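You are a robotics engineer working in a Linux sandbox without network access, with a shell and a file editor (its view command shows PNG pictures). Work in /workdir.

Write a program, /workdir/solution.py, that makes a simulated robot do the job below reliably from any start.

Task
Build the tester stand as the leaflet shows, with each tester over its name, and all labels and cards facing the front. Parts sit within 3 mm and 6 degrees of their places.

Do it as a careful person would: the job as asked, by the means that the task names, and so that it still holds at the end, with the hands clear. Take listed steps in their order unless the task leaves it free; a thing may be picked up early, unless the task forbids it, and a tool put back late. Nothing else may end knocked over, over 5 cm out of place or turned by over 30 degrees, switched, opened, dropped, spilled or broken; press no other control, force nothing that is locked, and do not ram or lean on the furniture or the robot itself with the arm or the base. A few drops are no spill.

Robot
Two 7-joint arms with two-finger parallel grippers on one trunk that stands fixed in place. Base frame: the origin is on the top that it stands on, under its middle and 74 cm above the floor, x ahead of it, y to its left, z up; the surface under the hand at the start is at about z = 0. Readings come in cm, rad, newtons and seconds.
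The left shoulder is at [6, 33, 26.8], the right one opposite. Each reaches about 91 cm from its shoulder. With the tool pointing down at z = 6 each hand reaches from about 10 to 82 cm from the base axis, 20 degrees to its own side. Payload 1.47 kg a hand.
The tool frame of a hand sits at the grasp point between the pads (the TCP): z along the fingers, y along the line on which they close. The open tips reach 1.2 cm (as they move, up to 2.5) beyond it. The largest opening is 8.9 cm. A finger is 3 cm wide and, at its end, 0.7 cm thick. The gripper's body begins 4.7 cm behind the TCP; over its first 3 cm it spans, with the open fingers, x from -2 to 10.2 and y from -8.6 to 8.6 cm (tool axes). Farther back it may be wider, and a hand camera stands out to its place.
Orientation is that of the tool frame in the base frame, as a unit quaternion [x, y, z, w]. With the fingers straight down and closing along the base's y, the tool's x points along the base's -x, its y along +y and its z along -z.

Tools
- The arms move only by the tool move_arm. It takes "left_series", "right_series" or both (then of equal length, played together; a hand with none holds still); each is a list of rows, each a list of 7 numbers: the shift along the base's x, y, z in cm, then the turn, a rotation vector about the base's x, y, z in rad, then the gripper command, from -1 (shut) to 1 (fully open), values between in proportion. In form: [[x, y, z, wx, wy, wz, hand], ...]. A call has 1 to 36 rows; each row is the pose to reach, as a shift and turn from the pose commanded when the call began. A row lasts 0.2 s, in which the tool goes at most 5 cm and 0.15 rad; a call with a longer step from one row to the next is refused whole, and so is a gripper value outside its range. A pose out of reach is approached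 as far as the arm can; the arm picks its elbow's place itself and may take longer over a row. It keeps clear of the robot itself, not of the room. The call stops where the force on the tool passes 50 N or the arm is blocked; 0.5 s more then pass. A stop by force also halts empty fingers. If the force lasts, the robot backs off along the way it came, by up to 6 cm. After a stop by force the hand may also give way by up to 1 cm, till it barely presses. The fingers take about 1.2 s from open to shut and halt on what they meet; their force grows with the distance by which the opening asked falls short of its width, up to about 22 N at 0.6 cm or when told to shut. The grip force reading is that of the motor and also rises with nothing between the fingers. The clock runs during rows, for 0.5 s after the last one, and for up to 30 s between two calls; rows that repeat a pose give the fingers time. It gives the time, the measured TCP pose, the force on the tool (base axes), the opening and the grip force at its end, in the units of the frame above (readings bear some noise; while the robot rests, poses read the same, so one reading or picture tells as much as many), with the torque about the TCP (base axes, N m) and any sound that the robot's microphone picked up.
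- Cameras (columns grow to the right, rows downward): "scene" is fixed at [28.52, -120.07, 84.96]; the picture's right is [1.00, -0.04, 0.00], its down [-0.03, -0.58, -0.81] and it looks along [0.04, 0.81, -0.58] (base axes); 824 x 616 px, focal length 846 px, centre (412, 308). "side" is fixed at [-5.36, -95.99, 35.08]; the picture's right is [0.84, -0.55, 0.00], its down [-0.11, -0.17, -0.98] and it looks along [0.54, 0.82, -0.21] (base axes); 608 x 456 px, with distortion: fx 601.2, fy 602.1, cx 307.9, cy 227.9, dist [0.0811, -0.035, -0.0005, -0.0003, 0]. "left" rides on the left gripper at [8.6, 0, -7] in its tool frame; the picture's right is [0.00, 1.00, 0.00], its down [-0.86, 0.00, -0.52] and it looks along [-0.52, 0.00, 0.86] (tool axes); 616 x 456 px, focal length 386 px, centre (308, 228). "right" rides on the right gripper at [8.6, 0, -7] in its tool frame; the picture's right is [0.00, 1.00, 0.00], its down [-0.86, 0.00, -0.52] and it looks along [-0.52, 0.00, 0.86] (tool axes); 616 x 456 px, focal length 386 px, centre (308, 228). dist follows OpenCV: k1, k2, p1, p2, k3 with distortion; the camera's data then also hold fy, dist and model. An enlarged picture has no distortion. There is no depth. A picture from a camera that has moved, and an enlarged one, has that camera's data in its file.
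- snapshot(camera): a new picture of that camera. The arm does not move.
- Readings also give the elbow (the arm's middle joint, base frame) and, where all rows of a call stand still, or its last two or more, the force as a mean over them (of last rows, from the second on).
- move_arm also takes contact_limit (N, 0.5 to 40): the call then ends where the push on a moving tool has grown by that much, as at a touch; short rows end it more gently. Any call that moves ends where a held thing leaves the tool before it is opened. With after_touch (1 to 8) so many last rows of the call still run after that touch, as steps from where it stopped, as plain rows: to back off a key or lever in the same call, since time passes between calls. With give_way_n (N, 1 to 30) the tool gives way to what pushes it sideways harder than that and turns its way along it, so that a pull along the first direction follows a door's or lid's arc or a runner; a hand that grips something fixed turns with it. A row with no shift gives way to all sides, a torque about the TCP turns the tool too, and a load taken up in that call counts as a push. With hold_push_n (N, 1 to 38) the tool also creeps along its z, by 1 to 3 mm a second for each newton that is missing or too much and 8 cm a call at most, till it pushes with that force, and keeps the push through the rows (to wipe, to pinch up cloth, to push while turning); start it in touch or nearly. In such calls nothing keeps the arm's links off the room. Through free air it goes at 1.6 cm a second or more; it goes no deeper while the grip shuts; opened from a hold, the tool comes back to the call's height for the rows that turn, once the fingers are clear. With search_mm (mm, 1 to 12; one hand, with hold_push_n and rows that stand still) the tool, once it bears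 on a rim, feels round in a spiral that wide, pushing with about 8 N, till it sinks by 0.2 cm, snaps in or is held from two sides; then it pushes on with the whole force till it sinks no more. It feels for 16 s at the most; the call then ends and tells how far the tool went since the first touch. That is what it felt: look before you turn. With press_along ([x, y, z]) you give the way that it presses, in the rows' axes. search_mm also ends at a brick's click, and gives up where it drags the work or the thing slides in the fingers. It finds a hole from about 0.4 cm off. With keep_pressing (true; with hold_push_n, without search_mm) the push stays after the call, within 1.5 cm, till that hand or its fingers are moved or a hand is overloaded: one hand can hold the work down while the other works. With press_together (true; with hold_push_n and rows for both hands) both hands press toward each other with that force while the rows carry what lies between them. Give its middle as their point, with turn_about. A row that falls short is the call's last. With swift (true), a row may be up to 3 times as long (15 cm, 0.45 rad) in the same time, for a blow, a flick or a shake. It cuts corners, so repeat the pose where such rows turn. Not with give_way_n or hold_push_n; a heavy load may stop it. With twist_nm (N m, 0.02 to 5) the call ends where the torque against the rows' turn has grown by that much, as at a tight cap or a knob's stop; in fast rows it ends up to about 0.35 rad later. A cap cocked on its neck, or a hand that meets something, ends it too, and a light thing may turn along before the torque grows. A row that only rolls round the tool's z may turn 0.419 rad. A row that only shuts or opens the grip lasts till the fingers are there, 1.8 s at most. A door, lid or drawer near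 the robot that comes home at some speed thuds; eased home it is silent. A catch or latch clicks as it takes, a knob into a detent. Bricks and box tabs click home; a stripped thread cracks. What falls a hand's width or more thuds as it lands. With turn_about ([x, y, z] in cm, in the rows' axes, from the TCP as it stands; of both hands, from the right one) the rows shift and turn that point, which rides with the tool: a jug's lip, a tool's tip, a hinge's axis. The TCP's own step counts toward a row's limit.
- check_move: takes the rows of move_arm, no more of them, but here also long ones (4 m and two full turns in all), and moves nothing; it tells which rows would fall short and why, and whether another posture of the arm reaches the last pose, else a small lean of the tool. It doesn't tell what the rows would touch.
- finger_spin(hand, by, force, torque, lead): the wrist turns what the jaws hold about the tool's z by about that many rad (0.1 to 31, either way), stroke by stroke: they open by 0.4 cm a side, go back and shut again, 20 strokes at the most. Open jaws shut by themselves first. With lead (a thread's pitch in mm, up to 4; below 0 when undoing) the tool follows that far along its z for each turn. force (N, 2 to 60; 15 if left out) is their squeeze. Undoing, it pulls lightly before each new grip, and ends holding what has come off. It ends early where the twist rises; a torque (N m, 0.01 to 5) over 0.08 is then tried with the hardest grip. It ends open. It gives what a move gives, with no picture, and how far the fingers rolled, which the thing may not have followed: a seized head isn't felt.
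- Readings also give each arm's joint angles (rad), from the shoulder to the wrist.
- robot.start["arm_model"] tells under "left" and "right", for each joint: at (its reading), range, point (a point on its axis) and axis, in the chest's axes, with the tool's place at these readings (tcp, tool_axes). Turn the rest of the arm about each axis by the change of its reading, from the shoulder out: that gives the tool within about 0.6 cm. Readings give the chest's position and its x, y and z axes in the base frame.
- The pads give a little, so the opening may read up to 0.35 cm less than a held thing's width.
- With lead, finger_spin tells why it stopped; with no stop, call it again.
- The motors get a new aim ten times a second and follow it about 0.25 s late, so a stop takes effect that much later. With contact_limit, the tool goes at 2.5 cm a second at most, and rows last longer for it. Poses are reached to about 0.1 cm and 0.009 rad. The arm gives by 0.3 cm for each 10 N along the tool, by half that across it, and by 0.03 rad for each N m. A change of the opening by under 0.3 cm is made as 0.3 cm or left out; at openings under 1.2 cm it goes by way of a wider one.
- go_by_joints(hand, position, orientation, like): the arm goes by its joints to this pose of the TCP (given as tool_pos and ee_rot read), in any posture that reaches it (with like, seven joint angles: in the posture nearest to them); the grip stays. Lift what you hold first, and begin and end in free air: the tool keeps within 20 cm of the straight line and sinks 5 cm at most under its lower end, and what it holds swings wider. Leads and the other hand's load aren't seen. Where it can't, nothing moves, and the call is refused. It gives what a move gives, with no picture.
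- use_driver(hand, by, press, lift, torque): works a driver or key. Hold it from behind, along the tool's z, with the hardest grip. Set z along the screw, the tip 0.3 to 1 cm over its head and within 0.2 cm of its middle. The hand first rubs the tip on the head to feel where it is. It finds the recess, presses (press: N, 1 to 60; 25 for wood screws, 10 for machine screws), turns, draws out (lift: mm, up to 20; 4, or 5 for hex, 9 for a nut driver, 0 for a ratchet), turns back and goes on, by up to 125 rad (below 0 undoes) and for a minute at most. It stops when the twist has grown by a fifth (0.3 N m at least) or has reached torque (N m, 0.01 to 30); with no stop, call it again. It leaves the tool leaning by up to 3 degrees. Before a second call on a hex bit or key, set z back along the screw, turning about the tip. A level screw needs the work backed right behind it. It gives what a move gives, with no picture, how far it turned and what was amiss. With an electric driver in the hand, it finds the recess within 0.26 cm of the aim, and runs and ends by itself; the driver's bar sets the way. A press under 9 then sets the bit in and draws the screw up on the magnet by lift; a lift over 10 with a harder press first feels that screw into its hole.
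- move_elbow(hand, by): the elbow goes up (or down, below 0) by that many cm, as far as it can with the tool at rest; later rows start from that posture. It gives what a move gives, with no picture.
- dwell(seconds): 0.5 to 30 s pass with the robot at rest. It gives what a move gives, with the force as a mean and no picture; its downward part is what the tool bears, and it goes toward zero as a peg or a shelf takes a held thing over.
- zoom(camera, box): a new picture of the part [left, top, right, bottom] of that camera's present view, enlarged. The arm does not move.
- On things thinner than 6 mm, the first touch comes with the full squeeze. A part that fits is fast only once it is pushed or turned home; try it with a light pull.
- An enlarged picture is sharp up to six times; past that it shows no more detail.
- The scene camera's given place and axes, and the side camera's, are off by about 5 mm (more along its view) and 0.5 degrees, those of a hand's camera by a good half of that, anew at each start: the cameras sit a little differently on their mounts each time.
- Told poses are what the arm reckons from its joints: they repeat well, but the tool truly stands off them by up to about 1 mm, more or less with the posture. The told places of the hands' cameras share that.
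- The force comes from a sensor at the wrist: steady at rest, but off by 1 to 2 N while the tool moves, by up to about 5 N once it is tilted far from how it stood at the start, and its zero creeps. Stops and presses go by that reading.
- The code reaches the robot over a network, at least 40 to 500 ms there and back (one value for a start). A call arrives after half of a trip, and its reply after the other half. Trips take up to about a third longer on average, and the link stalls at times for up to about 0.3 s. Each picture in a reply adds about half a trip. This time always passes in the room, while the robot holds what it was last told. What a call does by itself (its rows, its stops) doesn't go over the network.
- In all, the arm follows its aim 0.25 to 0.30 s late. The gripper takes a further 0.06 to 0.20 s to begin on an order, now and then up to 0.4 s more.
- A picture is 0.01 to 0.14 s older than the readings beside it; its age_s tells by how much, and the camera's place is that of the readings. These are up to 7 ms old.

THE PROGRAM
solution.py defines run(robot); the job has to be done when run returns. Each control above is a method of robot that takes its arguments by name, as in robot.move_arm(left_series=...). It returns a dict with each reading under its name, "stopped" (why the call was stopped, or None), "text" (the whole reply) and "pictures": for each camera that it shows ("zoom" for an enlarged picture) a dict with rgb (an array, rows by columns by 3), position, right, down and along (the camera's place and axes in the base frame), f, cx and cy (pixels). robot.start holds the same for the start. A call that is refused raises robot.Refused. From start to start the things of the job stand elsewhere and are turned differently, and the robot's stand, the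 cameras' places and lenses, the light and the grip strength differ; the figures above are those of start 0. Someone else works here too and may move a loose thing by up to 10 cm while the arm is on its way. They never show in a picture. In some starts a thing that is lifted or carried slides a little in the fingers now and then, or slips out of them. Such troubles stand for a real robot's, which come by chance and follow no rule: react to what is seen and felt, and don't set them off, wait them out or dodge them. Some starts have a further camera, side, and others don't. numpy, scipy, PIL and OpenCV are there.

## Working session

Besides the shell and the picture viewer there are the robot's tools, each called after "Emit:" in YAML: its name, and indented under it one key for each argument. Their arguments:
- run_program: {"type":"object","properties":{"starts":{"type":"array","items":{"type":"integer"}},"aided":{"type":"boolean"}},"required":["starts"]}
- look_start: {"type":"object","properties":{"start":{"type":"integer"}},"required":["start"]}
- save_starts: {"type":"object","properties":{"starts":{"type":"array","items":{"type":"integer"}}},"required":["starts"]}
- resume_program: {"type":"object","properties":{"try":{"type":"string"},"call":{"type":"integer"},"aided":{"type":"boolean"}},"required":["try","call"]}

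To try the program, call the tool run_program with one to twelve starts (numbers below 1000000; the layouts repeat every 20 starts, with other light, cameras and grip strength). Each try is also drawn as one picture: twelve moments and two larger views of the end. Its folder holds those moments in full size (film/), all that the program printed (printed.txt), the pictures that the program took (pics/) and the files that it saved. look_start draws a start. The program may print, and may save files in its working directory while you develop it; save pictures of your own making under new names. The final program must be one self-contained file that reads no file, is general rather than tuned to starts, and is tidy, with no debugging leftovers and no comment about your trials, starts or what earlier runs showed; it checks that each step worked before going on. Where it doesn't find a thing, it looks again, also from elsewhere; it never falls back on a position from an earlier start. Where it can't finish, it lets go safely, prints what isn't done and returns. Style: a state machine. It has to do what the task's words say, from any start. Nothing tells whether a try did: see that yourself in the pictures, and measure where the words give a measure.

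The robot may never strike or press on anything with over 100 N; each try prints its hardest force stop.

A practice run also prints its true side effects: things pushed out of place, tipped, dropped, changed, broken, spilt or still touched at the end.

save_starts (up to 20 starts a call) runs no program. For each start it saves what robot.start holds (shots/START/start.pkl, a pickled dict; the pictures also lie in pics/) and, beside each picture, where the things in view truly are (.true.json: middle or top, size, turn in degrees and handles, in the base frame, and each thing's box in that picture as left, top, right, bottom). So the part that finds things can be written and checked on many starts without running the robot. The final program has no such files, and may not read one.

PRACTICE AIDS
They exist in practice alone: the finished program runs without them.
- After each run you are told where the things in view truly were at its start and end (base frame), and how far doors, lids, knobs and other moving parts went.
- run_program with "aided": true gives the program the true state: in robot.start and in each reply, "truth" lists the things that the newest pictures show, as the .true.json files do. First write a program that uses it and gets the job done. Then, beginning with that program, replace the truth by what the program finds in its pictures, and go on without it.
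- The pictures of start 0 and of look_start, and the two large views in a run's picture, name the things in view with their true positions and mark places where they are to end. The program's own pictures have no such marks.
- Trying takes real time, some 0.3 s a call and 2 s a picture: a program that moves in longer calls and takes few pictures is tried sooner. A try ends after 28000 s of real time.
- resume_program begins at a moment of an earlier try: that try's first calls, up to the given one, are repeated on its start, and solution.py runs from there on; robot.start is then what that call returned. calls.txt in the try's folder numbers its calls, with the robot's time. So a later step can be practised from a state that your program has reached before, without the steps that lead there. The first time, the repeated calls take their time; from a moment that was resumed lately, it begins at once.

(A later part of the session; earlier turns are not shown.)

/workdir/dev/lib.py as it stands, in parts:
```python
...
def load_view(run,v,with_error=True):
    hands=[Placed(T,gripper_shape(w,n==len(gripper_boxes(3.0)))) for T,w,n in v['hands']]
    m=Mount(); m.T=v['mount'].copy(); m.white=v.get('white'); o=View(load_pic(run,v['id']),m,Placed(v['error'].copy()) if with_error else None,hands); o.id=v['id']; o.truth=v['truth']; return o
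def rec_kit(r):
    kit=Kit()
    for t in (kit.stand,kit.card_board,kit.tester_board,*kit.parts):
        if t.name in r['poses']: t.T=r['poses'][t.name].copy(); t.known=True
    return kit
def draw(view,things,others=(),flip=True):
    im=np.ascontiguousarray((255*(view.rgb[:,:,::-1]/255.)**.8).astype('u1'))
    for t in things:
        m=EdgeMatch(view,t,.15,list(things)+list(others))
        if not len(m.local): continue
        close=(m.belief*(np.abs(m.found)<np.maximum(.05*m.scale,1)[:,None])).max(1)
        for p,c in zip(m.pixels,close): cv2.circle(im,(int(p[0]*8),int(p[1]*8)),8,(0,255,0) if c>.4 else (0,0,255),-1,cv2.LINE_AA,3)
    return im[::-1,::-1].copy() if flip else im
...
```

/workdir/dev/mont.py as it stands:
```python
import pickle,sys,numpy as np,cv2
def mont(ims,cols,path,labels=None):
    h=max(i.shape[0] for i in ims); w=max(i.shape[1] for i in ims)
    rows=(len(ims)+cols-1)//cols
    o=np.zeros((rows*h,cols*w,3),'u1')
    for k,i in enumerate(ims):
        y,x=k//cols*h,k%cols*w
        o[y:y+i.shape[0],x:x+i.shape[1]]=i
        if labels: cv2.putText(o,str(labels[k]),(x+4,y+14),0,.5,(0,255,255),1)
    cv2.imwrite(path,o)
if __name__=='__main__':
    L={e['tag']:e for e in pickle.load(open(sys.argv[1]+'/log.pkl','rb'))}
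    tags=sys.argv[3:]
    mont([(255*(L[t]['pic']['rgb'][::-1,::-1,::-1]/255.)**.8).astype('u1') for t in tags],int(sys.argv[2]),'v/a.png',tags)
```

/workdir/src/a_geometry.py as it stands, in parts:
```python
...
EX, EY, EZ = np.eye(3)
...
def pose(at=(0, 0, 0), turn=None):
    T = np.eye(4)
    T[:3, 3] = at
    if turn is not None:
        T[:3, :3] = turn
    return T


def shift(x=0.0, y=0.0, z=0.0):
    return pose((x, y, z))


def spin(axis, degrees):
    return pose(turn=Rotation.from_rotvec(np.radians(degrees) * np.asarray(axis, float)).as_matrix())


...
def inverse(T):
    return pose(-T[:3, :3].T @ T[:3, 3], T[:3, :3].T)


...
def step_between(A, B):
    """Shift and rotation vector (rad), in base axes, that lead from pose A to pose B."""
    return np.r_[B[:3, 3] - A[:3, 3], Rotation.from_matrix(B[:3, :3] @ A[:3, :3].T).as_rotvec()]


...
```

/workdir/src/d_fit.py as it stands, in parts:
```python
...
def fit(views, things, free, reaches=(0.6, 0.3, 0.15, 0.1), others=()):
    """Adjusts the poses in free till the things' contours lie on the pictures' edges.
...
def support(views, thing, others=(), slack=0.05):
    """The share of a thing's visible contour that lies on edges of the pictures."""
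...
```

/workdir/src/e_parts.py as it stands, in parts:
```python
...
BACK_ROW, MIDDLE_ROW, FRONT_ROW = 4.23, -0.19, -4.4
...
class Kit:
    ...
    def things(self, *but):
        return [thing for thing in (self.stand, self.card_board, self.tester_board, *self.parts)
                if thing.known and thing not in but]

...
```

```bash
cd /workdir && cat src/k_*; cat dev/dbg.py dev/build.py dev/ed.py dev/lib.py dev/r1.py
```

```text
# ---------------------------------------------------------------- the job

ROUNDS_PER_PART = 10
PLACE_TOLERANCE, TURN_TOLERANCE = 0.25, 5.0
SLACK = 0.05
TOUCH = 4.0
HEAVIEST_PART = 2.5


class Job:
    """The state machine: each state is a method that returns the next one."""

    def __init__(self, robot):
        self.rig, self.kit = Rig(robot), Kit()
        self.planner = Planner(self.rig, self.kit)
        self.mover = Mover(self.rig, self.planner)
        self.eyes = Eyes(self.rig, self.kit, self.mover)
        self.part = self.plan = self.load = None
        self.surveyed, self.tare = False, 0.0
        self.rounds = collections.Counter()

    def run(self):
        state = self.survey
        while state:
            try:
                state = state()
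            except (Trouble, self.rig.robot.Refused) as trouble:
                print(f"Trouble: {trouble}.")
                state = self.recover

    @property
    def side(self):
        return self.plan.side

    def spend_round(self, what, limit):
        self.rounds[what] += 1
        return self.rounds[what] <= limit

    def survey(self):
        """Calibrates both cameras on the stand and finds the boards and parts."""
        kit, eyes = self.kit, self.eyes
        for side, board in zip(SIDES, (kit.card_board, kit.tester_board)):
            self.mover.park(other(side))
            for _ in range(3):
                eyes.find(kit.stand, [side])
                if eyes.calibrate(side):
                    break
            else:
                raise Trouble("the stand can't be measured")
            eyes.find(board)
            for part in kit.parts:
                if kit.home(part) is board and not eyes.search(side, part):
                    eyes.find(part)
        self.surveyed = True
        return self.choose

    def choose(self):
        """Takes up the first step of the leaflet that is not done."""
        self.part = next((part for part in self.kit.parts if not part.seated), None)
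        if self.part is None:
            return self.review
        return self.locate if self.spend_round(self.part, ROUNDS_PER_PART) else self.finish

    def locate(self):
        part = self.part
        side = self.eyes.find(part)
        if part.label and not self.eyes.read_label(side, part):
            raise Trouble(f"the front of the {part.name} can't be told")
        if self.in_place(part) and self.seat([part], self.eyes.front_pictures([part])):
            return self.choose
        return self.make_plan

    def in_place(self, part):
        distance, angle = min(apart(part.T, seat) for seat in self.planner.seats(part))
        return distance < PLACE_TOLERANCE and angle < TURN_TOLERANCE

    def seat(self, parts, views):
        """Notes which of the parts the pictures show in place. Returns whether all are."""
        seen = self.eyes.measure_seated(parts, views)
        for part in parts:
            part.on_stand = inverse(self.kit.stand.T) @ part.T if part in seen and self.in_place(part) else None
            if not part.seated:
                print(f"The {part.name} is not seen in its place.")
        return all(part.seated for part in parts)

    def make_plan(self):
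        for plan in self.planner.plans(self.part):
            self.mover.park(other(plan.side))
            if self.planner.workable(self.part, plan):
                self.plan = plan
                return self.approach
        raise Trouble(f"no hand can take the {self.part.name}")

    def approach(self):
        """Brings the open hand over the part and makes sure that nothing there was moved meanwhile."""
        part, grasp, side = self.part, self.plan.grasp, self.side
        planned = part.T
        self.rig.grip(side, grasp.approach_opening)
        if not self.mover.go(side, self.planner.hover(part, grasp)):
            raise Trouble(f"the way to the {part.name} is barred")
        strays = self.eyes.strays(side, part)
        if not self.eyes.track(side, part) or apart(planned, part.T)[0] > 0.6:
            strays.append(part)
        for thing in strays:
            self.eyes.find(thing)
        return self.choose if strays else self.take

    def take(self):
        rig, part, grasp, side = self.rig, self.part, self.plan.grasp, self.side
        self.mover.nudge(side, self.planner.hover(part, grasp))
        target = part.T @ grasp.tool
        if rig.feel(side, target, 0.5, TOUCH + 1):
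            raise Trouble(f"the fingers met something at the {part.name}")
        if not self.eyes.track(side, part) or apart(target, part.T @ grasp.tool)[0] > 0.6:
            raise Trouble(f"the {part.name} is not between the fingers")
        if apart(rig.tool(side), part.T @ grasp.tool)[0] > 0.08:
            self.mover.nudge(side, part.T @ grasp.tool)
        self.tare = rig.weight(side)
        rig.grip(side, 0.0)
        if abs(rig.width(side) - grasp.width + 0.15) > 0.45:
            raise Trouble(f"the grip on the {part.name} missed")
        self.load = Load(part, grasp, inverse(rig.tool(side)) @ part.T, part.T)
        self.mover.working, part.views = side, []
        return self.lift

    def lift(self):
        rig, side = self.rig, self.side
        stopped = rig.feel(side, raised(rig.tool(side), self.planner.lift_height(self.part, self.part.T)), 0.5, 12)
        if stopped:
            raise Trouble(f"lifting the {self.part.name} ended early: {stopped}")
        if rig.weight(side) - self.tare > HEAVIEST_PART:
            rig.feel(side, self.load.origin @ inverse(self.load.held), 0.2, TOUCH)
            self.let_go()
            raise Trouble(f"the {self.part.name} was caught on something")
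        if not self.holds():
            raise Trouble(f"the {self.part.name} did not come up")
        return self.carry

    def holds(self):
        return (abs(self.rig.width(self.side) - self.load.grasp.width + 0.15) < 0.45
                and self.eyes.check_load(self.side, self.load))

    def goal(self, height):
        """The tool pose that has the part that high over where it is to go."""
        goal = self.kit.seat_line(self.part, self.plan.goal) if self.plan.final else self.plan.goal
        return raised(goal, height) @ inverse(self.load.held)

    def carry(self):
        self.mover.working = None
        arrived = self.mover.go(self.side, self.goal(CARRY_GAP + self.plan.final * self.part.depth), self.load)
        self.mover.working = self.side
        if not arrived:
            raise Trouble(f"the way with the {self.part.name} is barred")
        self.part.T = self.rig.tool(self.side) @ self.load.held
        return self.align if self.plan.final else self.set_down

    def miss(self):
        """How far the part's foot is from lying straight over its mouth."""
        wanted = self.kit.seat_line(self.part, self.plan.goal)
        foot = self.part.corners[::2]
        now = self.rig.tool(self.side) @ self.load.held
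        return np.linalg.norm((carry(now, foot) - carry(wanted, foot))[:, :2], axis=1).max()

    def align(self):
        """Measures the part against its seat and corrects till it hangs straight over it."""
        part, side, azimuths = self.part, self.side, [45, 8]
        for round_ in range(5):
            if not self.eyes.measure_load(side, self.load, azimuths):
                raise Trouble(f"the {part.name} is not in the hand")
            azimuths.reverse()
            first_miss = self.miss()
            for _ in range(3):
                if round_ and self.miss() < SLACK:
                    break
                self.mover.nudge(side, self.goal(part.depth + HOVER_GAP))
            if round_ and first_miss < 3 * SLACK:
                return self.insert
        raise Trouble(f"the {part.name} does not come to rest over its seat")

    def insert(self):
        """Lowers the part, slowly through the mouth and onto the seat, till it bears."""
        rig, part, side = self.rig, self.part, self.side
        start = rig.tool(side)
        height = start[2, 3] - self.goal(0)[2, 3]
        end = part.drop or -0.3
        heights = [height]
        while heights[-1] > end:
            slow = heights[-1] > part.depth - 0.4 or heights[-1] < 0.8
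            heights.append(max(end, heights[-1] - (0.1 if slow else 0.35)))
        rig.play(side, [raised(start, h - height) for h in heights[1:]], contact_limit=TOUCH)
        left = rig.tool(side)[2, 3] - self.goal(0)[2, 3]
        if left < part.drop + 0.25:
            return self.release
        if not self.spend_round(part, ROUNDS_PER_PART):
            raise Trouble(f"the {part.name} does not go in")
        rig.feel(side, start, 0.4, 12)
        return self.align

    def set_down(self):
        rig, side = self.rig, self.side
        rig.feel(side, self.goal(0.6), 0.5, TOUCH)
        rig.feel(side, self.goal(-0.5), 0.1, TOUCH)
        self.let_go()
        return self.choose

    def let_go(self):
        rig, part, side, grasp = self.rig, self.part, self.side, self.load.grasp
        part.T = rig.tool(side) @ self.load.held
        rig.grip(side, grasp.release_opening)
        self.load = None
        here = rig.tool(side)
        rig.feel(side, raised(here, self.planner.hover(part, grasp)[2, 3] - here[2, 3]), 0.5, TOUCH + 2)

    def release(self):
        self.let_go()
        return self.verify

    def verify(self):
        part = self.part
        part.T = self.kit.seat_line(part, self.plan.goal)
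        self.seat([part], [view for side in SIDES for view in self.eyes.seat_pictures(side, part)])
        self.mover.working = None
        return self.choose

    def review(self):
        """Looks the finished stand over from the front; what is amiss is taken up again."""
        kit = self.kit
        self.eyes.find(kit.stand)
        views = self.eyes.front_pictures(kit.parts)
        self.seat(kit.parts, views)
        for part, view in zip(itertools.cycle([kit.stand, *kit.parts]), views):
            if part in kit.parts and part.label and shows_print(view, part, kit.things(part)) is False:
                print(f"The {part.name} does not face the front.")
                part.on_stand = None
        done = all(part.seated for part in kit.parts)
        return self.finish if done or not self.spend_round("review", 2) else self.choose

    def recover(self):
        """Goes on with a part that is still held, or else gets the hands clear and looks anew."""
        if not self.spend_round("recover", 12):
            return self.finish
        if self.load and self.holds():
            self.withdraw(self.side)
            self.eyes.find(self.kit.stand, [other(self.side)])
            return self.carry
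        if self.load:
            self.part.T, self.load = levelled(self.part.T, self.kit.floor(self.part, self.part.middle())), None
        self.mover.working = None
        for side in SIDES:
            if self.rig.opening[side] == 0:
                self.rig.grip(side, self.plan.grasp.release_opening)
            self.withdraw(side)
        return self.choose if self.surveyed else self.survey

    def withdraw(self, side):
        here = self.rig.tool(side)
        if here[2, 3] < 22:
            self.rig.feel(side, raised(here, 22 - here[2, 3]), 0.5, 12)

    def put_back(self):
        """Returns a held part to where it was taken from or, failing that, lowers it where it is."""
        with contextlib.suppress(Trouble):
            self.mover.go(self.side, raised(self.load.origin, 4.5) @ inverse(self.load.held), self.load)
        here = self.rig.tool(self.side)
        self.rig.feel(self.side, raised(here, -(here @ self.load.held)[2, 3]), 0.3, TOUCH)
        self.let_go()

    def finish(self):
        self.mover.working = None
        with contextlib.suppress(Trouble, self.rig.robot.Refused):
            if self.load:
                self.put_back()
            for side in SIDES:
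                self.mover.park(side)
        undone = [part.name for part in self.kit.parts if not part.seated]
        print("Not done: " + ", ".join(undone) + "." if undone else "The tester stand is built.")


def run(robot):
    Job(robot).run()
import pickle, time, json
np.set_printoptions(precision=2,suppress=True,linewidth=170)
_LOG=open('log.txt','w')
_ARM=open('arm.txt','w')
def log(*a): print(*a,file=_LOG,flush=True)
def show(T): return '%s y%.1f t%.1f'%(np.round(T[:3,3],2),heading(T),tilt(T))
NAMES={'stand':'tester stand','night lotion':'night lotion tester','foot talc':'foot talc tester','hand lotion':'hand lotion tester','left post':'grooved post','right post':'grooved post'}
class Proxy:
    def __init__(s,r): s.r=r; s.start=r.start; s.Refused=r.Refused; s.n=0; s.truth={}; s.take(r.start); s.t=0
    def take(s,rep):
        new={}
        for t in rep.get('truth') or []: new.setdefault(t['name'],[]).append(t)
        s.truth.update(new)
    def __getattr__(s,name):
        def call(**k):
            s.n+=1; rep=getattr(s.r,name)(**k); s.take(rep); s.t=rep.get('time_s',s.t)
            for p in (rep.get('pictures') or {}).values(): p['id']='%03d_%s'%(s.n,'zoom' if name=='zoom' else k.get('camera'))
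            if name=='check_move' and 'fall short' in rep['text']: log('      #%d short'%s.n,rep['text'][:150])
            if name in('move_arm','go_by_joints','move_elbow'):
                h='left' if 'left_series' in k or k.get('hand')=='left' else 'right'
                print(s.n,name,h,rep[h+'_tool_pos'],'yaw %.0f'%hand_yaw(pose(turn=Rotation.from_quat(rep[h+'_ee_rot']).as_matrix())),'q',np.degrees(rep[h+'_joint angles']).round().astype(int),'elbow',rep[h+'_elbow'],'easy %.0f'%JOB.planner.easy_roll(h,pose(rep[h+'_tool_pos'],Rotation.from_quat(rep[h+'_ee_rot']).as_matrix())),file=_ARM,flush=True)
                if rep['stopped'] or 'contact_limit' in k or 'sound' in rep['text'] or name=='go_by_joints':
                    log('      #%d %s %s'%(s.n,name,h),rep[h+'_tool_pos'],'F',rep[h+'_contact_force'],'w',rep[h+'_grip_width'],(rep['stopped'] or '')[:75],{a:b for a,b in rep.items() if 'sound' in a} or '')
            return rep
        return call
def true_of(thing):
    c=PX.truth.get(NAMES.get(thing.name,thing.name))
    return min(c,key=lambda t:np.linalg.norm(np.array(t['centre'])-thing.middle())) if c else None
def versus(thing):
    t=true_of(thing)
    if not t: return ''
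    o='err %s'%np.round(thing.middle()-t['centre'],2)
    if t.get('yaw') is not None: o+=' dyaw %.1f'%wrapped(heading(thing.T)-t['yaw'])
    return o+(' ttilt %s'%t['tilt'] if t.get('tilt') else '')
def draw(view,things,others=()):
    im=np.ascontiguousarray((255*(view.rgb[:,:,::-1]/255.)**.8).astype('u1'))
    for t in things:
        m=EdgeMatch(view,t,.15,list(things)+list(others))
        if not len(m.local): continue
        close=(m.belief*(np.abs(m.found)<np.maximum(.05*m.scale,1)[:,None])).max(1)
        for p,c in zip(m.pixels,close): cv2.circle(im,(int(p[0]*8),int(p[1]*8)),8,(0,255,0) if c>.4 else (0,0,255),-1,cv2.LINE_AA,3)
    return im[::-1,::-1].copy()
VIEWS=[]; REC=[]
_vinit=View.__init__
def _vi(s,picture,*a,**k):
    _vinit(s,picture,*a,**k); s.id=picture.get('id'); s.truth=dict(PX.truth)
    if s.id: VIEWS.append(s)
View.__init__=_vi
def record(tag,things,views):
    kit=JOB.kit
    REC.append(dict(tag=tag,n=PX.n,things=[t.name for t in things],poses={t.name:t.T.copy() for t in kit.things()+list(things)},
        views=[dict(id=v.id,white=v.mount.white,mount=v.mount.T.copy(),error=v.error.T.copy(),hands=[(h.T,h.shape.boxes[0][0][1]*2,len(h.shape.boxes)) for h in v.hands],truth=v.truth) for v in views]))
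    del VIEWS[:-40]
def wrap(name,things_of):
    f=getattr(Eyes,name)
    def g(s,*a,**k):
        first=PX.n; r=None
        try:
            r=f(s,*a,**k); return r
        finally:
            things=things_of(s,*a); views=a[1] if name=='measure_seated' else [v for v in VIEWS if int(v.id.split('_')[0])>first]
            record(name,things,views)
            for t in things: log('    #%d %s %s %s -> %s'%(PX.n,name,t.name,a[0] if isinstance(a[0],str) else '',r if name!='measure_seated' else t in (r or [])),show(t.T),versus(t),'sup',[round(float(support([v],t,s.kit.things(t))),2) for v in views] if len(views)<10 else round(support(views,t,s.kit.things(t)),2))
    setattr(Eyes,name,g)
wrap('track',lambda s,side,t:[t]); wrap('calibrate',lambda s,side:[s.kit.stand])
wrap('measure_load',lambda s,side,load,*a:[load.part,s.kit.stand,*s.kit.mates(load.part)]); wrap('measure_seated',lambda s,parts,*a:[*parts,s.kit.stand])
wrap('check_load',lambda s,side,load:[load.part])
_strays=Eyes.strays
def _st(s,side,*but):
    r=_strays(s,side,*but); v=VIEWS[-1]; record('strays',[],[v])
    log('    #%d strays'%PX.n,[t.name for t in r],{t.name[:7]:round(float(support([v],t,s.kit.things(t),.2)),2) for t in s.kit.things() if support([v],t,s.kit.things(t),.2)}); return r
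Eyes.strays=_st
_ink=ink
def ink(view,part,others):
    r=_ink(view,part,others); record('label',[part],[view]); log('    #%d ink'%PX.n,part.name,r and round(float(r),3)); return r
def wrap_state(name):
    f=getattr(Job,name)
    def g(s,*a):
        log('#%d t=%.0f rt=%.0f %s %s'%(PX.n,PX.t,time.time()-T0,name.upper(),s.part.name if s.part else ''))
        try: r=f(s,*a)
        except Exception as e: log('  TROUBLE',e); raise
        if name=='make_plan':
            p=s.plan; g=p.grasp.tool
            log('  plan',p.side,'cost %.1f w %.1f yaw %.0f>%.0f lean %.0f'%(p.cost,p.grasp.width,hand_yaw(s.part.T@g),hand_yaw(p.goal@g),np.degrees(np.arcsin(-g[2,0]))),'final' if p.final else 'relay '+show(p.goal))
        if name=='take' and s.load: log('  width %.2f'%s.rig.width(s.side),'held-nominal',step_between(inverse(s.load.grasp.tool),s.load.held)*[1,1,1,57,57,57])
        if name=='lift': log('  weight %.1f'%(s.rig.weight(s.side)-s.tare))
        if name=='align' and s.load: log('  miss %.3f'%s.miss(),'held-nominal',step_between(inverse(s.load.grasp.tool),s.load.held)*[1,1,1,57,57,57])
        if name=='insert' and s.load: log('  left %.2f'%(s.rig.tool(s.side)[2,3]-s.goal(0)[2,3]))
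        if name=='verify': log('  on stand',step_between(s.part.seat,inverse(s.kit.stand.T)@s.part.T)*[1,1,1,57,57,57])
        if name=='survey': log('  mounts',[step_between(np.eye(4),s.rig.mount[h].T)*[1,1,1,57,57,57] for h in SIDES])
        return r
    setattr(Job,name,g)
for _n,_f in list(vars(Job).items()):
    if callable(_f) and _f.__code__.co_argcount==1 and _n not in('run','miss','let_go','holds','put_back'): wrap_state(_n)
def run(robot):
    global PX,JOB,T0
    T0=time.time(); PX=Proxy(robot); JOB=Job(PX)
    try: JOB.run()
    finally: pickle.dump(REC,open('rec.pkl','wb'))
"""build.py [tail.py ...]: concatenates src/ (and dev tails) into solution.py"""
import glob,sys,os
os.chdir('/workdir')
s=''.join(open(f).read() for f in sorted(glob.glob('src/*.py')))
for t in sys.argv[1:]:
    s+='\n\n'+(open('dev/'+t).read() if t.endswith('.py') else t)+'\n'
open('solution.py','w').write(s)
compile(s,'solution.py','exec')
print(len(s.splitlines()),'lines')
def sub(path,a,b,cnt=1):
    path=path if '/' in path else __import__('glob').glob('/workdir/src/%s_*.py'%path)[0]
    s=open(path).read(); assert a in s,(path,a); open(path,'w').write(s.replace(a,b) if cnt==0 else s.replace(a,b,cnt))
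import glob,sys,os,pickle,time,json
exec(compile(''.join(open(f).read() for f in sorted(glob.glob('/workdir/src/*.py'))),'all','exec'))
sys.path.insert(0,'/workdir/dev')
from mont import mont
np.set_printoptions(precision=2,suppress=True,linewidth=170)
def show(T): return '%s yaw %.1f tilt %.1f'%(np.round(T[:3,3],2),heading(T),tilt(T))
class Fake:
    class Refused(Exception): pass
    def __init__(s,n): s.start=pickle.load(open(f'/workdir/shots/{n}/start.pkl','rb'))
    def check_move(s,**k): return {'text':''}
NAMES={'stand':'tester stand','night lotion':'night lotion tester','foot talc':'foot talc tester','hand lotion':'hand lotion tester'}
def truth_kit(n):
    T={}
    for f in glob.glob(f'/workdir/shots/{n}/pics/*.true.json'):
        for t in json.load(open(f))['things']: T[t['name'],tuple(t['centre'])]=t
    kit=Kit()
    posts=sorted((t for t in T.values() if t['name']=='grooved post'),key=lambda t:t['centre'][1])
    for th in (kit.stand,kit.card_board,kit.tester_board,*kit.parts):
        c=[t for t in T.values() if t['name']==NAMES.get(th.name,th.name)]
        if th in kit.posts: c=posts[kit.posts.index(th):][:1]
        if not c or c[0].get('yaw') is None: continue
        t=c[0]; th.T=pose((*t['centre'][:2],t['foot_top_z'][0]))@spin(EZ,t['yaw']); th.known=True
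    return kit
@functools.lru_cache(None)
def pic_map(run):
    calls=[int(l.split()[0]) for l in open(run+'/calls.txt') if l.split()[-1] in('zoom','snapshot')]
    files=sorted((os.path.basename(f)[:-4] for f in glob.glob(run+'/pics/*.png') if not os.path.basename(f).startswith('000')),key=lambda f:int(f.split('_')[0]))
    assert len(calls)==len(files),(len(calls),len(files))
    return dict(zip(calls,files))
def load_pic(run,id):
    id=pic_map(run)[int(id.split('_')[0])]
    j=json.load(open(f'{run}/pics/{id}.json')); j['rgb']=cv2.imread(f'{run}/pics/{id}.png')[:,:,::-1]; return j
def load_view(run,v,with_error=True):
    hands=[Placed(T,gripper_shape(w,n==len(gripper_boxes(3.0)))) for T,w,n in v['hands']]
    m=Mount(); m.T=v['mount'].copy(); m.white=v.get('white'); o=View(load_pic(run,v['id']),m,Placed(v['error'].copy()) if with_error else None,hands); o.id=v['id']; o.truth=v['truth']; return o
def rec_kit(r):
    kit=Kit()
    for t in (kit.stand,kit.card_board,kit.tester_board,*kit.parts):
        if t.name in r['poses']: t.T=r['poses'][t.name].copy(); t.known=True
    return kit
def draw(view,things,others=(),flip=True):
    im=np.ascontiguousarray((255*(view.rgb[:,:,::-1]/255.)**.8).astype('u1'))
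    for t in things:
        m=EdgeMatch(view,t,.15,list(things)+list(others))
        if not len(m.local): continue
        close=(m.belief*(np.abs(m.found)<np.maximum(.05*m.scale,1)[:,None])).max(1)
        for p,c in zip(m.pixels,close): cv2.circle(im,(int(p[0]*8),int(p[1]*8)),8,(0,255,0) if c>.4 else (0,0,255),-1,cv2.LINE_AA,3)
    return im[::-1,::-1].copy() if flip else im
def snapshots(run):
    """full snapshots of a run with the last poses known in it"""
    R=pickle.load(open(run+'/rec.pkl','rb')); seen=set(); out=[]
    for r in R:
        for v in r['views']:
            if v['id'] not in seen and 'zoom' not in v['id']: seen.add(v['id']); out.append((r,v))
    return R,out
def whites(run,R):
    kit=rec_kit(R[-1]); W={}
    for side,r in zip(SIDES,[r for r in R if r['tag']=='calibrate']):
        P=carry(kit.stand.T,[(x,y,2.4) for x in(-7,-4,4,7) for y in(-3,3)])
        W[side]=np.median(np.vstack([sample(w.rgb,w.project(P)[0]) for w in (load_view(run,v) for v in r['views'])]),0)
    return W
from lib import *
run=sys.argv[1]; R=pickle.load(open(run+'/rec.pkl','rb'))
ims=[];lab=[]
for n in map(int,sys.argv[3:]):
  for r in R:
    if r['n']==n:
        kit=rec_kit(r); th=[t for t in kit.things() if t.name in r['things']] or kit.things()
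        for v in r['views']:
            w=load_view(run,v); ims.append(draw(w,th,kit.things())); lab.append(v['id'])
        break
mont(ims,int(sys.argv[2]),'v/a.png',lab)
```

```bash
cd /workdir && ls runs && grep -n "measure_seated" runs/013_start3/log.txt | cut -c1-220; grep -n "measure_seated" runs/013_start0/log.txt | cut -c1-200
```

```text
002_start0
003_start0
004_start0
005_start0
006_start0
007_start6
008_start0
009_start0
010_start0
011_start1
011_start10
011_start2
011_start3
011_start4
011_start5
011_start6
011_start7
011_start8
011_start9
012_start0
012_start3
013_start0
013_start3
55:    #138 measure_seated right post  -> True [29.35 -8.64  0.48] y-92.8 t0.2 err [0.06 0.05 0.08] dyaw 0.2 sup [0.99, 0.88, 0.93, 0.91]
56:    #138 measure_seated stand  -> False [25.69  0.74  0.1 ] y-93.4 t0.1 err [-0.01  0.04  0.1 ] dyaw -0.4 sup [0.97, 1.0, 0.95, 0.99]
87:    #196 measure_seated left post  -> True [30.42  9.56  0.42] y-93.8 t0.1 err [-0.08 -0.04  0.02] dyaw 0.2 sup [0.83, 0.95, 0.95, 0.98]
88:    #196 measure_seated stand  -> False [25.61  0.65  0.05] y-93.5 t0.1 err [-0.09 -0.05  0.05] dyaw -0.5 sup [0.92, 0.96, 0.97, 1.0]
126:    #263 measure_seated header card  -> True [30.02  0.46  2.11] y-93.6 t0.5 err [ 0.05  0.07 -0.29] dyaw 0.4 sup [0.96, 0.99, 1.0, 0.71, 0.89, 0.99]
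127:    #263 measure_seated stand  -> False [25.64  0.68  0.01] y-93.5 t0.1 err [-0.06 -0.02  0.01] dyaw -0.5 sup [0.96, 0.94, 0.87, 0.94, 0.92, 0.96]
134:    #279 measure_seated header card  -> True [29.66  0.43  2.63] y-93.4 t0.6 err [-0.33  0.01  0.23] dyaw 0.6 sup [0.95, 0.85, 0.87, 0.82]
135:    #279 measure_seated stand  -> False [25.64  0.68  0.01] y-93.5 t0.1 err [-0.06 -0.02  0.01] dyaw -0.5 sup [0.94, 0.95, 0.96, 0.94]
148:    #306 measure_seated header card  -> True [29.62  0.42  2.66] y-93.5 t0.7 err [-0.38  0.02  0.26] dyaw 0.5 sup [0.96, 0.89, 0.8, 0.8]
149:    #306 measure_seated stand  -> False [25.64  0.68  0.01] y-93.5 t0.1 err [-0.06 -0.02  0.01] dyaw -0.5 sup [0.95, 0.95, 0.95, 0.96]
195:    #402 measure_seated header card  -> True [29.91  0.41  2.36] y-93.9 t0.3 err [ 0.01  0.05 -0.04] dyaw 0.1 sup [0.94, 0.91, 0.99, 0.71, 0.95, 1.0]
196:    #402 measure_seated stand  -> False [25.63  0.69  0.03] y-93.5 t0.0 err [-0.07 -0.01  0.03] dyaw -0.5 sup [0.97, 0.93, 0.89, 0.94, 0.92, 0.96]
227:    #456 measure_seated plinth  -> True [25.55  0.72  1.71] y86.5 t0.3 err [-0.05  0.11  0.11] dyaw 179.5 sup [0.97, 0.99, 0.95, 0.98]
228:    #456 measure_seated stand  -> False [25.68  0.74  0.1 ] y-93.5 t0.3 err [-0.02  0.04  0.1 ] dyaw -0.5 sup [0.98, 0.95, 0.79, 0.93]
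268:    #533 measure_seated night lotion  -> True [25.48  0.59  3.41] y-91.6 t0.4 err [-0.08  0.    0.11] dyaw -0.6 sup [0.82, 0.98, 0.92, 0.99]
269:    #533 measure_seated stand  -> False [25.62  0.64  0.04] y-93.5 t0.1 err [-0.07 -0.06  0.04] dyaw -0.5 sup [0.85, 0.93, 0.84, 0.87]
329:    #623 measure_seated foot talc  -> True [25.08 -6.39  1.01] y-94.3 t0.3 err [-0.01  0.09  0.15] dyaw -1.3 sup [0.96, 0.99, 0.89, 0.87]
330:    #623 measure_seated stand  -> False [25.69  0.78  0.1 ] y-93.6 t0.3 err [-0.01  0.08  0.1 ] dyaw -0.6 sup [0.96, 0.97, 0.93, 0.91]
393:    #722 measure_seated hand lotion  -> True [25.85  7.86  0.98] y-94.7 t0.1 err [-0.04 -0.04  0.14] dyaw -1.7 sup [0.97, 0.98, 1.0, 1.0]
394:    #722 measure_seated stand  -> False [25.61  0.64  0.02] y-93.4 t0.2 err [-0.09 -0.07  0.02] dyaw -0.4 sup [0.86, 0.9, 0.89, 0.94]
445:    #804 measure_seated price ticket  -> True [21.27  0.95  1.29] y-93.6 t0.2 err [-0.02  0.05  0.09] dyaw 0.4 sup [0.82, 0.98, 0.95, 1.0]
446:    #804 measure_seated stand  -> False [25.67  0.7   0.1 ] y-93.4 t0.1 err [-0.03  0.    0.1 ] dyaw -0.4 sup [0.96, 0.99, 0.8, 0.99]
451:    #832 measure_seated right post  -> True [29.21 -8.65  0.32] y-80.4 t0.3 err [-0.11  0.06 -0.08] dyaw 12.6 sup 0.85
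452:    #832 measure_seated left post  -> True [30.4   9.55  0.4 ] y-92.7 t0.2 err [-0.11  0.03  0.  ] dyaw 0.3 sup 0.83
453:    #832 measure_seated header card  -> True [29.87  0.45  2.34] y-94.0 t0.4 err [ 0.02  0.07 -0.06] dyaw 0.0 sup 0.83
454:    #832 measure_seated plinth  -> True [25.51  0.65  1.58] y86.7 t0.1 err [-0.09 -0.05 -0.02] dyaw 179.7 sup 0.91
455:    #832 measure_seated night lotion  -> True [25.67  0.65  3.32] y-90.8 t0.7 err [0.   0.05 0.02] dyaw 0.2 sup 0.89
456:    #832 measure_seated foot talc  -> True [25.08 -6.52  0.92] y-94.0 t0.5 err [-0.05 -0.01  0.06] dyaw -1.0 sup 0.84
457:    #832 measure_seated hand lotion  -> True [25.88  7.96  0.98] y-94.1 t0.6 err [-0.04  0.01  0.14] dyaw -1.1 sup 0.92
458:    #832 measure_seated price ticket  -> True [21.3   0.93  1.15] y-93.7 t0.5 err [-0.02  0.03 -0.05] dyaw 0.3 sup 0.93
459:    #832 measure_seated stand  -> False [25.66  0.67 -0.04] y-93.5 t0.1 err [-0.04 -0.03 -0.04] dyaw -0.5 sup 0.87
473:    #843 measure_seated right post  -> True [29.27 -8.69  0.39] y-93.1 t0.1 err [-0.03 -0.   -0.01] dyaw -0.1 sup [0.3, 0.84, 0.86, 0.98]
474:    #843 measure_seated stand  -> False [25.66  0.67 -0.04] y-93.5 t0.1 err [-0.04 -0.03 -0.04] dyaw -0.5 sup [0.87, 0.98, 0.83, 0.89]
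478:    #870 measure_seated right post  -> True [29.2  -8.62  0.35] y-80.5 t0.2 err [-0.12  0.08 -0.05] dyaw 12.5 sup 0.88
479:    #870 measure_seated left post  -> True [30.38  9.57  0.41] y-92.2 t0.2 err [-0.11  0.05  0.01] dyaw 0.8 sup 0.83
480:    #870 measure_seated header card  -> True [29.88  0.47  2.33] y-94.0 t0.4 err [ 0.04  0.08 -0.07] dyaw 0.0 sup 0.83
481:    #870 measure_seated plinth  -> True [25.52  0.68  1.57] y86.6 t0.2 err [-0.08 -0.03 -0.03] dyaw 179.6 sup 0.91
482:    #870 measure_seated night lotion  -> True [25.68  0.67  3.32] y-90.8 t0.6 err [0.02 0.07 0.02] dyaw 0.2 sup 0.9
483:    #870 measure_seated foot talc  -> True [25.09 -6.5   0.92] y-94.0 t0.4 err [-0.04  0.01  0.05] dyaw -1.0 sup 0.83
484:    #870 measure_seated hand lotion  -> True [25.89  7.98  0.99] y-94.2 t0.6 err [-0.03  0.03  0.15] dyaw -1.2 sup 0.92
485:    #870 measure_seated price ticket  -> True [21.32  0.95  1.15] y-93.7 t0.6 err [ 0.    0.05 -0.05] dyaw 0.3 sup 0.92
486:    #870 measure_seated stand  -> False [25.66  0.7  -0.03] y-93.5 t0.2 err [-0.04  0.   -0.03] dyaw -0.5 sup 0.86
500:    #881 measure_seated right post  -> True [29.29 -8.68  0.38] y-93.3 t0.1 err [-0.02  0.01 -0.02] dyaw -0.3 sup [0.3, 0.83, 0.9, 0.99]
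501:    #881 measure_seated stand  -> False [25.66  0.7  -0.03] y-93.5 t0.2 err [-0.04  0.   -0.03] dyaw -0.5 sup [0.9, 0.97, 0.8, 0.9]
505:    #908 measure_seated right post  -> True [29.2  -8.61  0.36] y-80.4 t0.2 err [-0.12  0.09 -0.04] dyaw 12.6 sup 0.88
506:    #908 measure_seated left post  -> True [30.37  9.57  0.41] y-92.3 t0.2 err [-0.12  0.05  0.01] dyaw 0.7 sup 0.83
507:    #908 measure_seated header card  -> True [29.87  0.48  2.34] y-93.9 t0.4 err [ 0.03  0.09 -0.06] dyaw 0.1 sup 0.83
508:    #908 measure_seated plinth  -> True [25.52  0.69  1.57] y86.7 t0.2 err [-0.08 -0.02 -0.03] dyaw 179.7 sup 0.92
509:    #908 measure_seated night lotion  -> True [25.67  0.68  3.32] y-90.8 t0.6 err [0.01 0.08 0.02] dyaw 0.2 sup 0.89
510:    #908 measure_seated foot talc  -> True [25.08 -6.49  0.92] y-94.0 t0.3 err [-0.05  0.02  0.05] dyaw -1.0 sup 0.84
511:    #908 measure_seated hand lotion  -> True [25.88  7.99  0.99] y-94.2 t0.6 err [-0.04  0.04  0.15] dyaw -1.2 sup 0.92
512:    #908 measure_seated price ticket  -> True [21.31  0.96  1.15] y-93.6 t0.5 err [-0.01  0.06 -0.05] dyaw 0.4 sup 0.93
513:    #908 measure_seated stand  -> False [25.66  0.71 -0.03] y-93.5 t0.2 err [-0.05  0.01 -0.03] dyaw -0.5 sup 0.87
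47:    #121 measure_seated right post  -> True [ 31.94 -10.32   0.36] y-86.1 t0.1 err [-0.05 -0.02 -0.04] dyaw -0.1 sup [0.97, 0.99, 0.86, 0.98]
48:    #121 measure_seated stand  -> False [27.33 -1.33  0.03] y-87.6 t0.0 err [-0.07 -0.03  0.03] dyaw 0.4 sup [0.95, 0.99, 0.95, 0.96]
79:    #176 measure_seated left post  -> True [31.19  7.96  0.41] y-87.0 t0.1 err [-0.   -0.05  0.01] dyaw 0.0 sup [0.96, 0.97, 0.75, 0.94]
80:    #176 measure_seated stand  -> False [27.38 -1.38  0.03] y-87.6 t0.1 err [-0.02 -0.08  0.03] dyaw 0.4 sup [0.91, 0.95, 0.97, 0.96]
118:    #242 measure_seated header card  -> True [31.53 -1.2   2.44] y-87.4 t0.1 err [-0.05  0.01  0.04] dyaw -0.4 sup [0.99, 1.0, 0.98, 0.82, 1.0, 0.99]
119:    #242 measure_seated stand  -> False [27.33 -1.3   0.02] y-87.6 t0.1 err [-0.07  0.    0.02] dyaw 0.4 sup [0.94, 0.81, 0.97, 0.96, 0.92, 0.92]
150:    #299 measure_seated plinth  -> True [27.34 -1.39  1.63] y92.6 t0.5 err [0.03 0.   0.03] dyaw -179.4 sup [0.98, 0.98, 0.96, 0.99]
151:    #299 measure_seated stand  -> False [27.47 -1.35  0.03] y-87.6 t0.2 err [ 0.07 -0.05  0.03] dyaw 0.4 sup [0.92, 0.98, 0.89, 0.91]
186:    #357 measure_seated night lotion  -> True [27.3  -1.39  3.38] y-88.2 t0.1 err [-0.    0.    0.08] dyaw -1.2 sup [0.87, 0.99, 0.95, 1.0]
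187:    #357 measure_seated stand  -> False [27.46 -1.34 -0.01] y-87.6 t0.1 err [ 0.06 -0.04 -0.01] dyaw 0.4 sup [0.92, 0.96, 0.94, 0.92]
220:    #414 measure_seated foot talc  -> True [27.43 -8.57  0.96] y-85.7 t0.3 err [-0.09  0.01  0.1 ] dyaw 2.3 sup [0.97, 1.0, 0.92, 1.0]
221:    #414 measure_seated stand  -> False [27.34 -1.38  0.02] y-87.7 t0.2 err [-0.06 -0.08  0.02] dyaw 0.3 sup [1.0, 0.98, 0.94, 0.92]
254:    #475 measure_seated hand lotion  -> True [26.92  5.8   0.98] y-88.0 t0.3 err [-0.06 -0.02  0.14] dyaw -1.0 sup [1.0, 1.0, 0.92, 1.0]
255:    #475 measure_seated stand  -> False [27.37 -1.39  0.03] y-87.7 t0.1 err [-0.02 -0.09  0.03] dyaw 0.3 sup [0.94, 0.94, 0.92, 0.96]
291:    #540 measure_seated price ticket  -> True [22.97 -1.38  1.49] y-87.3 t2.3 err [-0.05  0.22  0.29] dyaw 0.7 ttilt 4 sup [0.96, 0.95, 0.72, 0.74]
292:    #540 measure_seated stand  -> False [27.48 -1.26  0.06] y-87.6 t0.2 err [0.08 0.04 0.06] dyaw 0.4 sup [0.86, 1.0, 0.85, 0.85]
297:    #573 measure_seated right post  -> True [ 31.99 -10.26   0.35] y-86.3 t0.2 err [-0.01  0.03 -0.05] dyaw 0.7 sup 0.89
298:    #573 measure_seated left post  -> True [31.18  8.06  0.38] y-86.9 t0.3 err [-0.01  0.03 -0.02] dyaw 0.1 sup 0.87
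299:    #573 measure_seated header card  -> True [31.62 -1.17  2.33] y-87.2 t0.3 err [ 0.04 -0.01 -0.07] dyaw -0.2 sup 0.85
300:    #573 measure_seated plinth  -> True [27.26 -1.34  1.56] y92.3 t0.3 err [-0.05  0.06 -0.04] dyaw -179.7 sup 0.93
301:    #573 measure_seated night lotion  -> True [27.37 -1.35  3.31] y-87.3 t0.8 err [-0.    0.03  0.01] dyaw -0.3 sup 0.95
302:    #573 measure_seated foot talc  -> True [27.53 -8.53  0.91] y-88.9 t0.8 err [-0.03  0.09  0.04] dyaw -0.9 sup 0.91
303:    #573 measure_seated hand lotion  -> True [26.99  5.9   0.94] y-87.8 t0.4 err [-0.03  0.07  0.1 ] dyaw -0.8 sup 0.97
304:    #573 measure_seated price ticket  -> True [23.03 -1.58  1.13] y-87.4 t3.5 err [ 0.05  0.03 -0.08] dyaw 0.6 ttilt 4 sup 0.93
305:    #573 measure_seated stand  -> False [27.42 -1.29 -0.05] y-87.7 t0.1 err [ 0.01  0.01 -0.05] dyaw 0.3 sup 0.9
```

```bash
cd /workdir && cat > dev/s1.py <<'E'
from lib import *
for run in sys.argv[1:]:
  R=pickle.load(open(run+'/rec.pkl','rb'))
  for r in R:
    if r['tag']!='measure_seated': continue
    kit=rec_kit(r); views=[load_view(run,v) for v in r['views']]
    for p in kit.parts:
        if p.name in r['things']:
            if p.name=='price ticket': p.seat=pose((0,FRONT_ROW,1.2))
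            seat=kit.stand.T@p.seat
            if seat[:3,0]@p.T[:3,0]<0: seat=seat@spin(EZ,180)
            out=[]
            for off in (shift(),shift(z=.4),shift(z=.8),shift(y=.4),shift(x=.4),spin(EZ,10)):
                p.T=seat@off; s0=support(views,p,kit.things(p))
                fit(views,[p],{p:[.03,.03,.03,.3,.3,.7]},(.15,.1),kit.things(p))
                out.append('%.2f/%.2f'%(s0,support(views,p,kit.things(p))))
                if len(out)==1: d=step_between(p.seat if seat[:3,0]@kit.stand.T[:3,0]>0 else p.seat@spin(EZ,180),inverse(kit.stand.T)@p.T)*[1,1,1,57,57,57]
            print(r['n'],p.name[:8].ljust(8),*out,d)
E
cd dev && python3 s1.py ../runs/013_start3 ../runs/013_start0 | grep -v "^870\|^908"
```

```text
138 right po 0.89/0.93 0.81/0.85 0.81/0.86 0.58/0.62 0.13/0.27 0.43/0.89 [-0.03 -0.01 -0.01 -0.12  0.06  0.3 ]
196 left pos 0.89/0.91 0.81/0.84 0.81/0.82 0.49/0.58 0.07/0.33 0.45/0.82 [-0.    0.02 -0.02 -0.03 -0.01 -0.16]
263 header c 0.66/0.81 0.53/0.72 0.46/0.58 0.25/0.54 0.54/0.73 0.19/0.20 [ 0.03  0.02 -0.02 -0.11 -0.16 -0.2 ]
279 header c 0.72/0.75 0.17/0.51 0.20/0.31 0.30/0.53 0.63/0.67 0.17/0.26 [ 0.02 -0.08  0.09  0.18  0.04 -0.09]
306 header c 0.71/0.75 0.18/0.52 0.20/0.29 0.30/0.53 0.65/0.67 0.18/0.26 [ 0.04 -0.1   0.1   0.22 -0.02 -0.15]
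402 header c 0.59/0.86 0.43/0.76 0.35/0.60 0.21/0.45 0.53/0.75 0.21/0.22 [ 0.02  0.04 -0.04 -0.03 -0.23 -0.44]
456 plinth   0.73/0.98 0.26/0.52 0.27/0.29 0.35/0.36 0.31/0.47 0.37/0.62 [ 0.03  0.05  0.01 -0.1   0.01  0.04]
533 night lo 0.55/0.88 0.58/0.72 0.55/0.63 0.47/0.62 0.17/0.50 0.50/0.76 [ 0.02  0.02  0.05 -0.43  0.19  1.28]
623 foot tal 0.90/0.93 0.56/0.58 0.44/0.52 0.33/0.37 0.51/0.56 0.70/0.80 [-0.02  0.02  0.01 -0.01  0.17 -0.3 ]
722 hand lot 0.91/0.98 0.70/0.72 0.72/0.73 0.36/0.53 0.18/0.47 0.60/0.69 [-0.01 -0.    0.04  0.01 -0.07 -0.96]
804 price ti 0.93/0.94 0.58/0.73 0.61/0.64 0.23/0.48 0.76/0.81 0.22/0.23 [ 0.02 -0.   -0.01 -0.06  0.01 -0.19]
832 right po 0.79/0.86 0.70/0.75 0.64/0.70 0.50/0.74 0.18/0.31 0.56/0.79 [-0.03 -0.01  0.01 -0.    0.05 -0.25]
832 left pos 0.59/0.82 0.49/0.71 0.44/0.66 0.40/0.70 0.29/0.47 0.56/0.79 [ 0.04 -0.03  0.03  0.08  0.16  0.53]
832 header c 0.61/0.83 0.28/0.40 0.28/0.37 0.26/0.49 0.50/0.59 0.16/0.24 [-0.03 -0.01 -0.03 -0.38 -0.12 -0.41]
832 plinth   0.76/0.91 0.46/0.54 0.39/0.48 0.39/0.46 0.36/0.37 0.42/0.79 [ 0.03  0.05  0.01 -0.04  0.1   0.14]
832 night lo 0.57/0.87 0.52/0.88 0.47/0.54 0.17/0.89 0.30/0.32 0.42/0.89 [0.02 0.17 0.04 0.21 0.06 2.02]
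832 foot tal 0.69/0.84 0.44/0.81 0.35/0.38 0.21/0.85 0.28/0.34 0.50/0.77 [-0.01  0.03  0.05  0.15 -0.05 -0.35]
832 hand lot 0.70/0.93 0.51/0.92 0.50/0.56 0.24/0.65 0.18/0.27 0.44/0.86 [-0.06 -0.03  0.11  0.07  0.48 -0.47]
832 price ti 0.94/0.93 0.38/0.58 0.39/0.43 0.17/0.49 0.73/0.73 0.24/0.35 [ 0.01  0.02 -0.01  0.15 -0.04 -0.14]
843 right po 0.68/0.90 0.58/0.79 0.53/0.74 0.47/0.77 0.21/0.30 0.54/0.82 [-0.05 -0.03  0.01  0.07  0.09  0.18]
881 right po 0.79/0.91 0.69/0.80 0.65/0.75 0.45/0.77 0.20/0.38 0.55/0.81 [-0.04 -0.02  0.01 -0.02  0.07  0.09]
121 right po 0.93/0.94 0.88/0.90 0.86/0.86 0.63/0.65 0.16/0.36 0.50/0.84 [-0.    0.   -0.04  0.02  0.05  1.05]
176 left pos 0.85/0.89 0.82/0.83 0.79/0.81 0.58/0.66 0.23/0.31 0.56/0.81 [ 0.   -0.03 -0.01  0.15  0.05  0.26]
242 header c 0.76/0.90 0.61/0.73 0.47/0.60 0.34/0.57 0.67/0.82 0.31/0.37 [ 0.05 -0.02  0.01 -0.14 -0.03  0.19]
299 plinth   0.93/0.97 0.41/0.43 0.37/0.39 0.41/0.44 0.46/0.47 0.44/0.83 [0.03 0.04 0.   0.31 0.05 0.16]
357 night lo 0.71/0.93 0.69/0.69 0.67/0.70 0.45/0.74 0.43/0.42 0.63/0.83 [ 0.02  0.01  0.06 -0.23  0.13 -0.42]
414 foot tal 0.89/0.97 0.53/0.57 0.40/0.46 0.45/0.58 0.31/0.53 0.59/0.93 [-0.02 -0.02  0.03  0.25  0.22  1.5 ]
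475 hand lot 0.57/0.97 0.50/0.70 0.48/0.62 0.40/0.87 0.23/0.24 0.54/0.75 [ 0.02  0.02  0.04 -0.26  0.19 -0.12]
540 price ti 0.68/0.68 0.52/0.82 0.54/0.55 0.42/0.77 0.59/0.63 0.34/0.34 [-0.01  0.   -0.03 -0.38 -0.14  0.15]
573 right po 0.86/0.90 0.79/0.82 0.72/0.76 0.49/0.76 0.30/0.37 0.57/0.84 [-0.04 -0.02 -0.01 -0.04  0.15  0.97]
573 left pos 0.75/0.90 0.65/0.80 0.61/0.75 0.53/0.74 0.40/0.39 0.56/0.89 [ 0.01 -0.01  0.01  0.18  0.12  0.88]
573 header c 0.76/0.81 0.43/0.52 0.40/0.41 0.28/0.59 0.59/0.73 0.34/0.34 [ 0.05 -0.01 -0.03 -0.16 -0.19  0.  ]
573 plinth   0.84/0.93 0.58/0.56 0.50/0.53 0.49/0.52 0.45/0.45 0.43/0.76 [0.04 0.03 0.01 0.11 0.05 0.05]
573 night lo 0.73/0.93 0.58/0.69 0.57/0.70 0.24/0.92 0.36/0.40 0.50/0.89 [0.05 0.12 0.05 0.43 0.12 0.4 ]
573 foot tal 0.89/0.92 0.56/0.56 0.43/0.45 0.34/0.40 0.32/0.52 0.59/0.87 [ 0.01 -0.    0.06  0.53 -0.15 -1.03]
573 hand lot 0.56/0.97 0.49/0.96 0.45/0.56 0.21/0.97 0.26/0.31 0.40/0.94 [ 0.02  0.03  0.08 -0.04  0.3  -0.15]
573 price ti 0.52/0.57 0.38/0.84 0.30/0.57 0.44/0.87 0.45/0.53 0.36/0.37 [ 0.02  0.02 -0.03 -0.36  0.8   0.9 ]
```

```bash
cd /workdir && cat > dev/s2.py <<'E'
from lib import *
run=sys.argv[1]; n=int(sys.argv[2]); name=sys.argv[3]
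R=pickle.load(open(run+'/rec.pkl','rb'))
r=[r for r in R if r['tag']=='measure_seated' and r['n']==n][0]
kit=rec_kit(r); views=[load_view(run,v) for v in r['views']]
p=[p for p in kit.parts if p.name.startswith(name)][0]
seat=kit.stand.T@p.seat
if seat[:3,0]@p.T[:3,0]<0: seat=seat@spin(EZ,180)
p.T=seat
mont([draw(w,[p],kit.things()) for w in views],2,'/workdir/v/a.png',[v.id for v in views])
E
cd dev && python3 s2.py ../runs/013_start3 279 header
```

```text
(no output)
```

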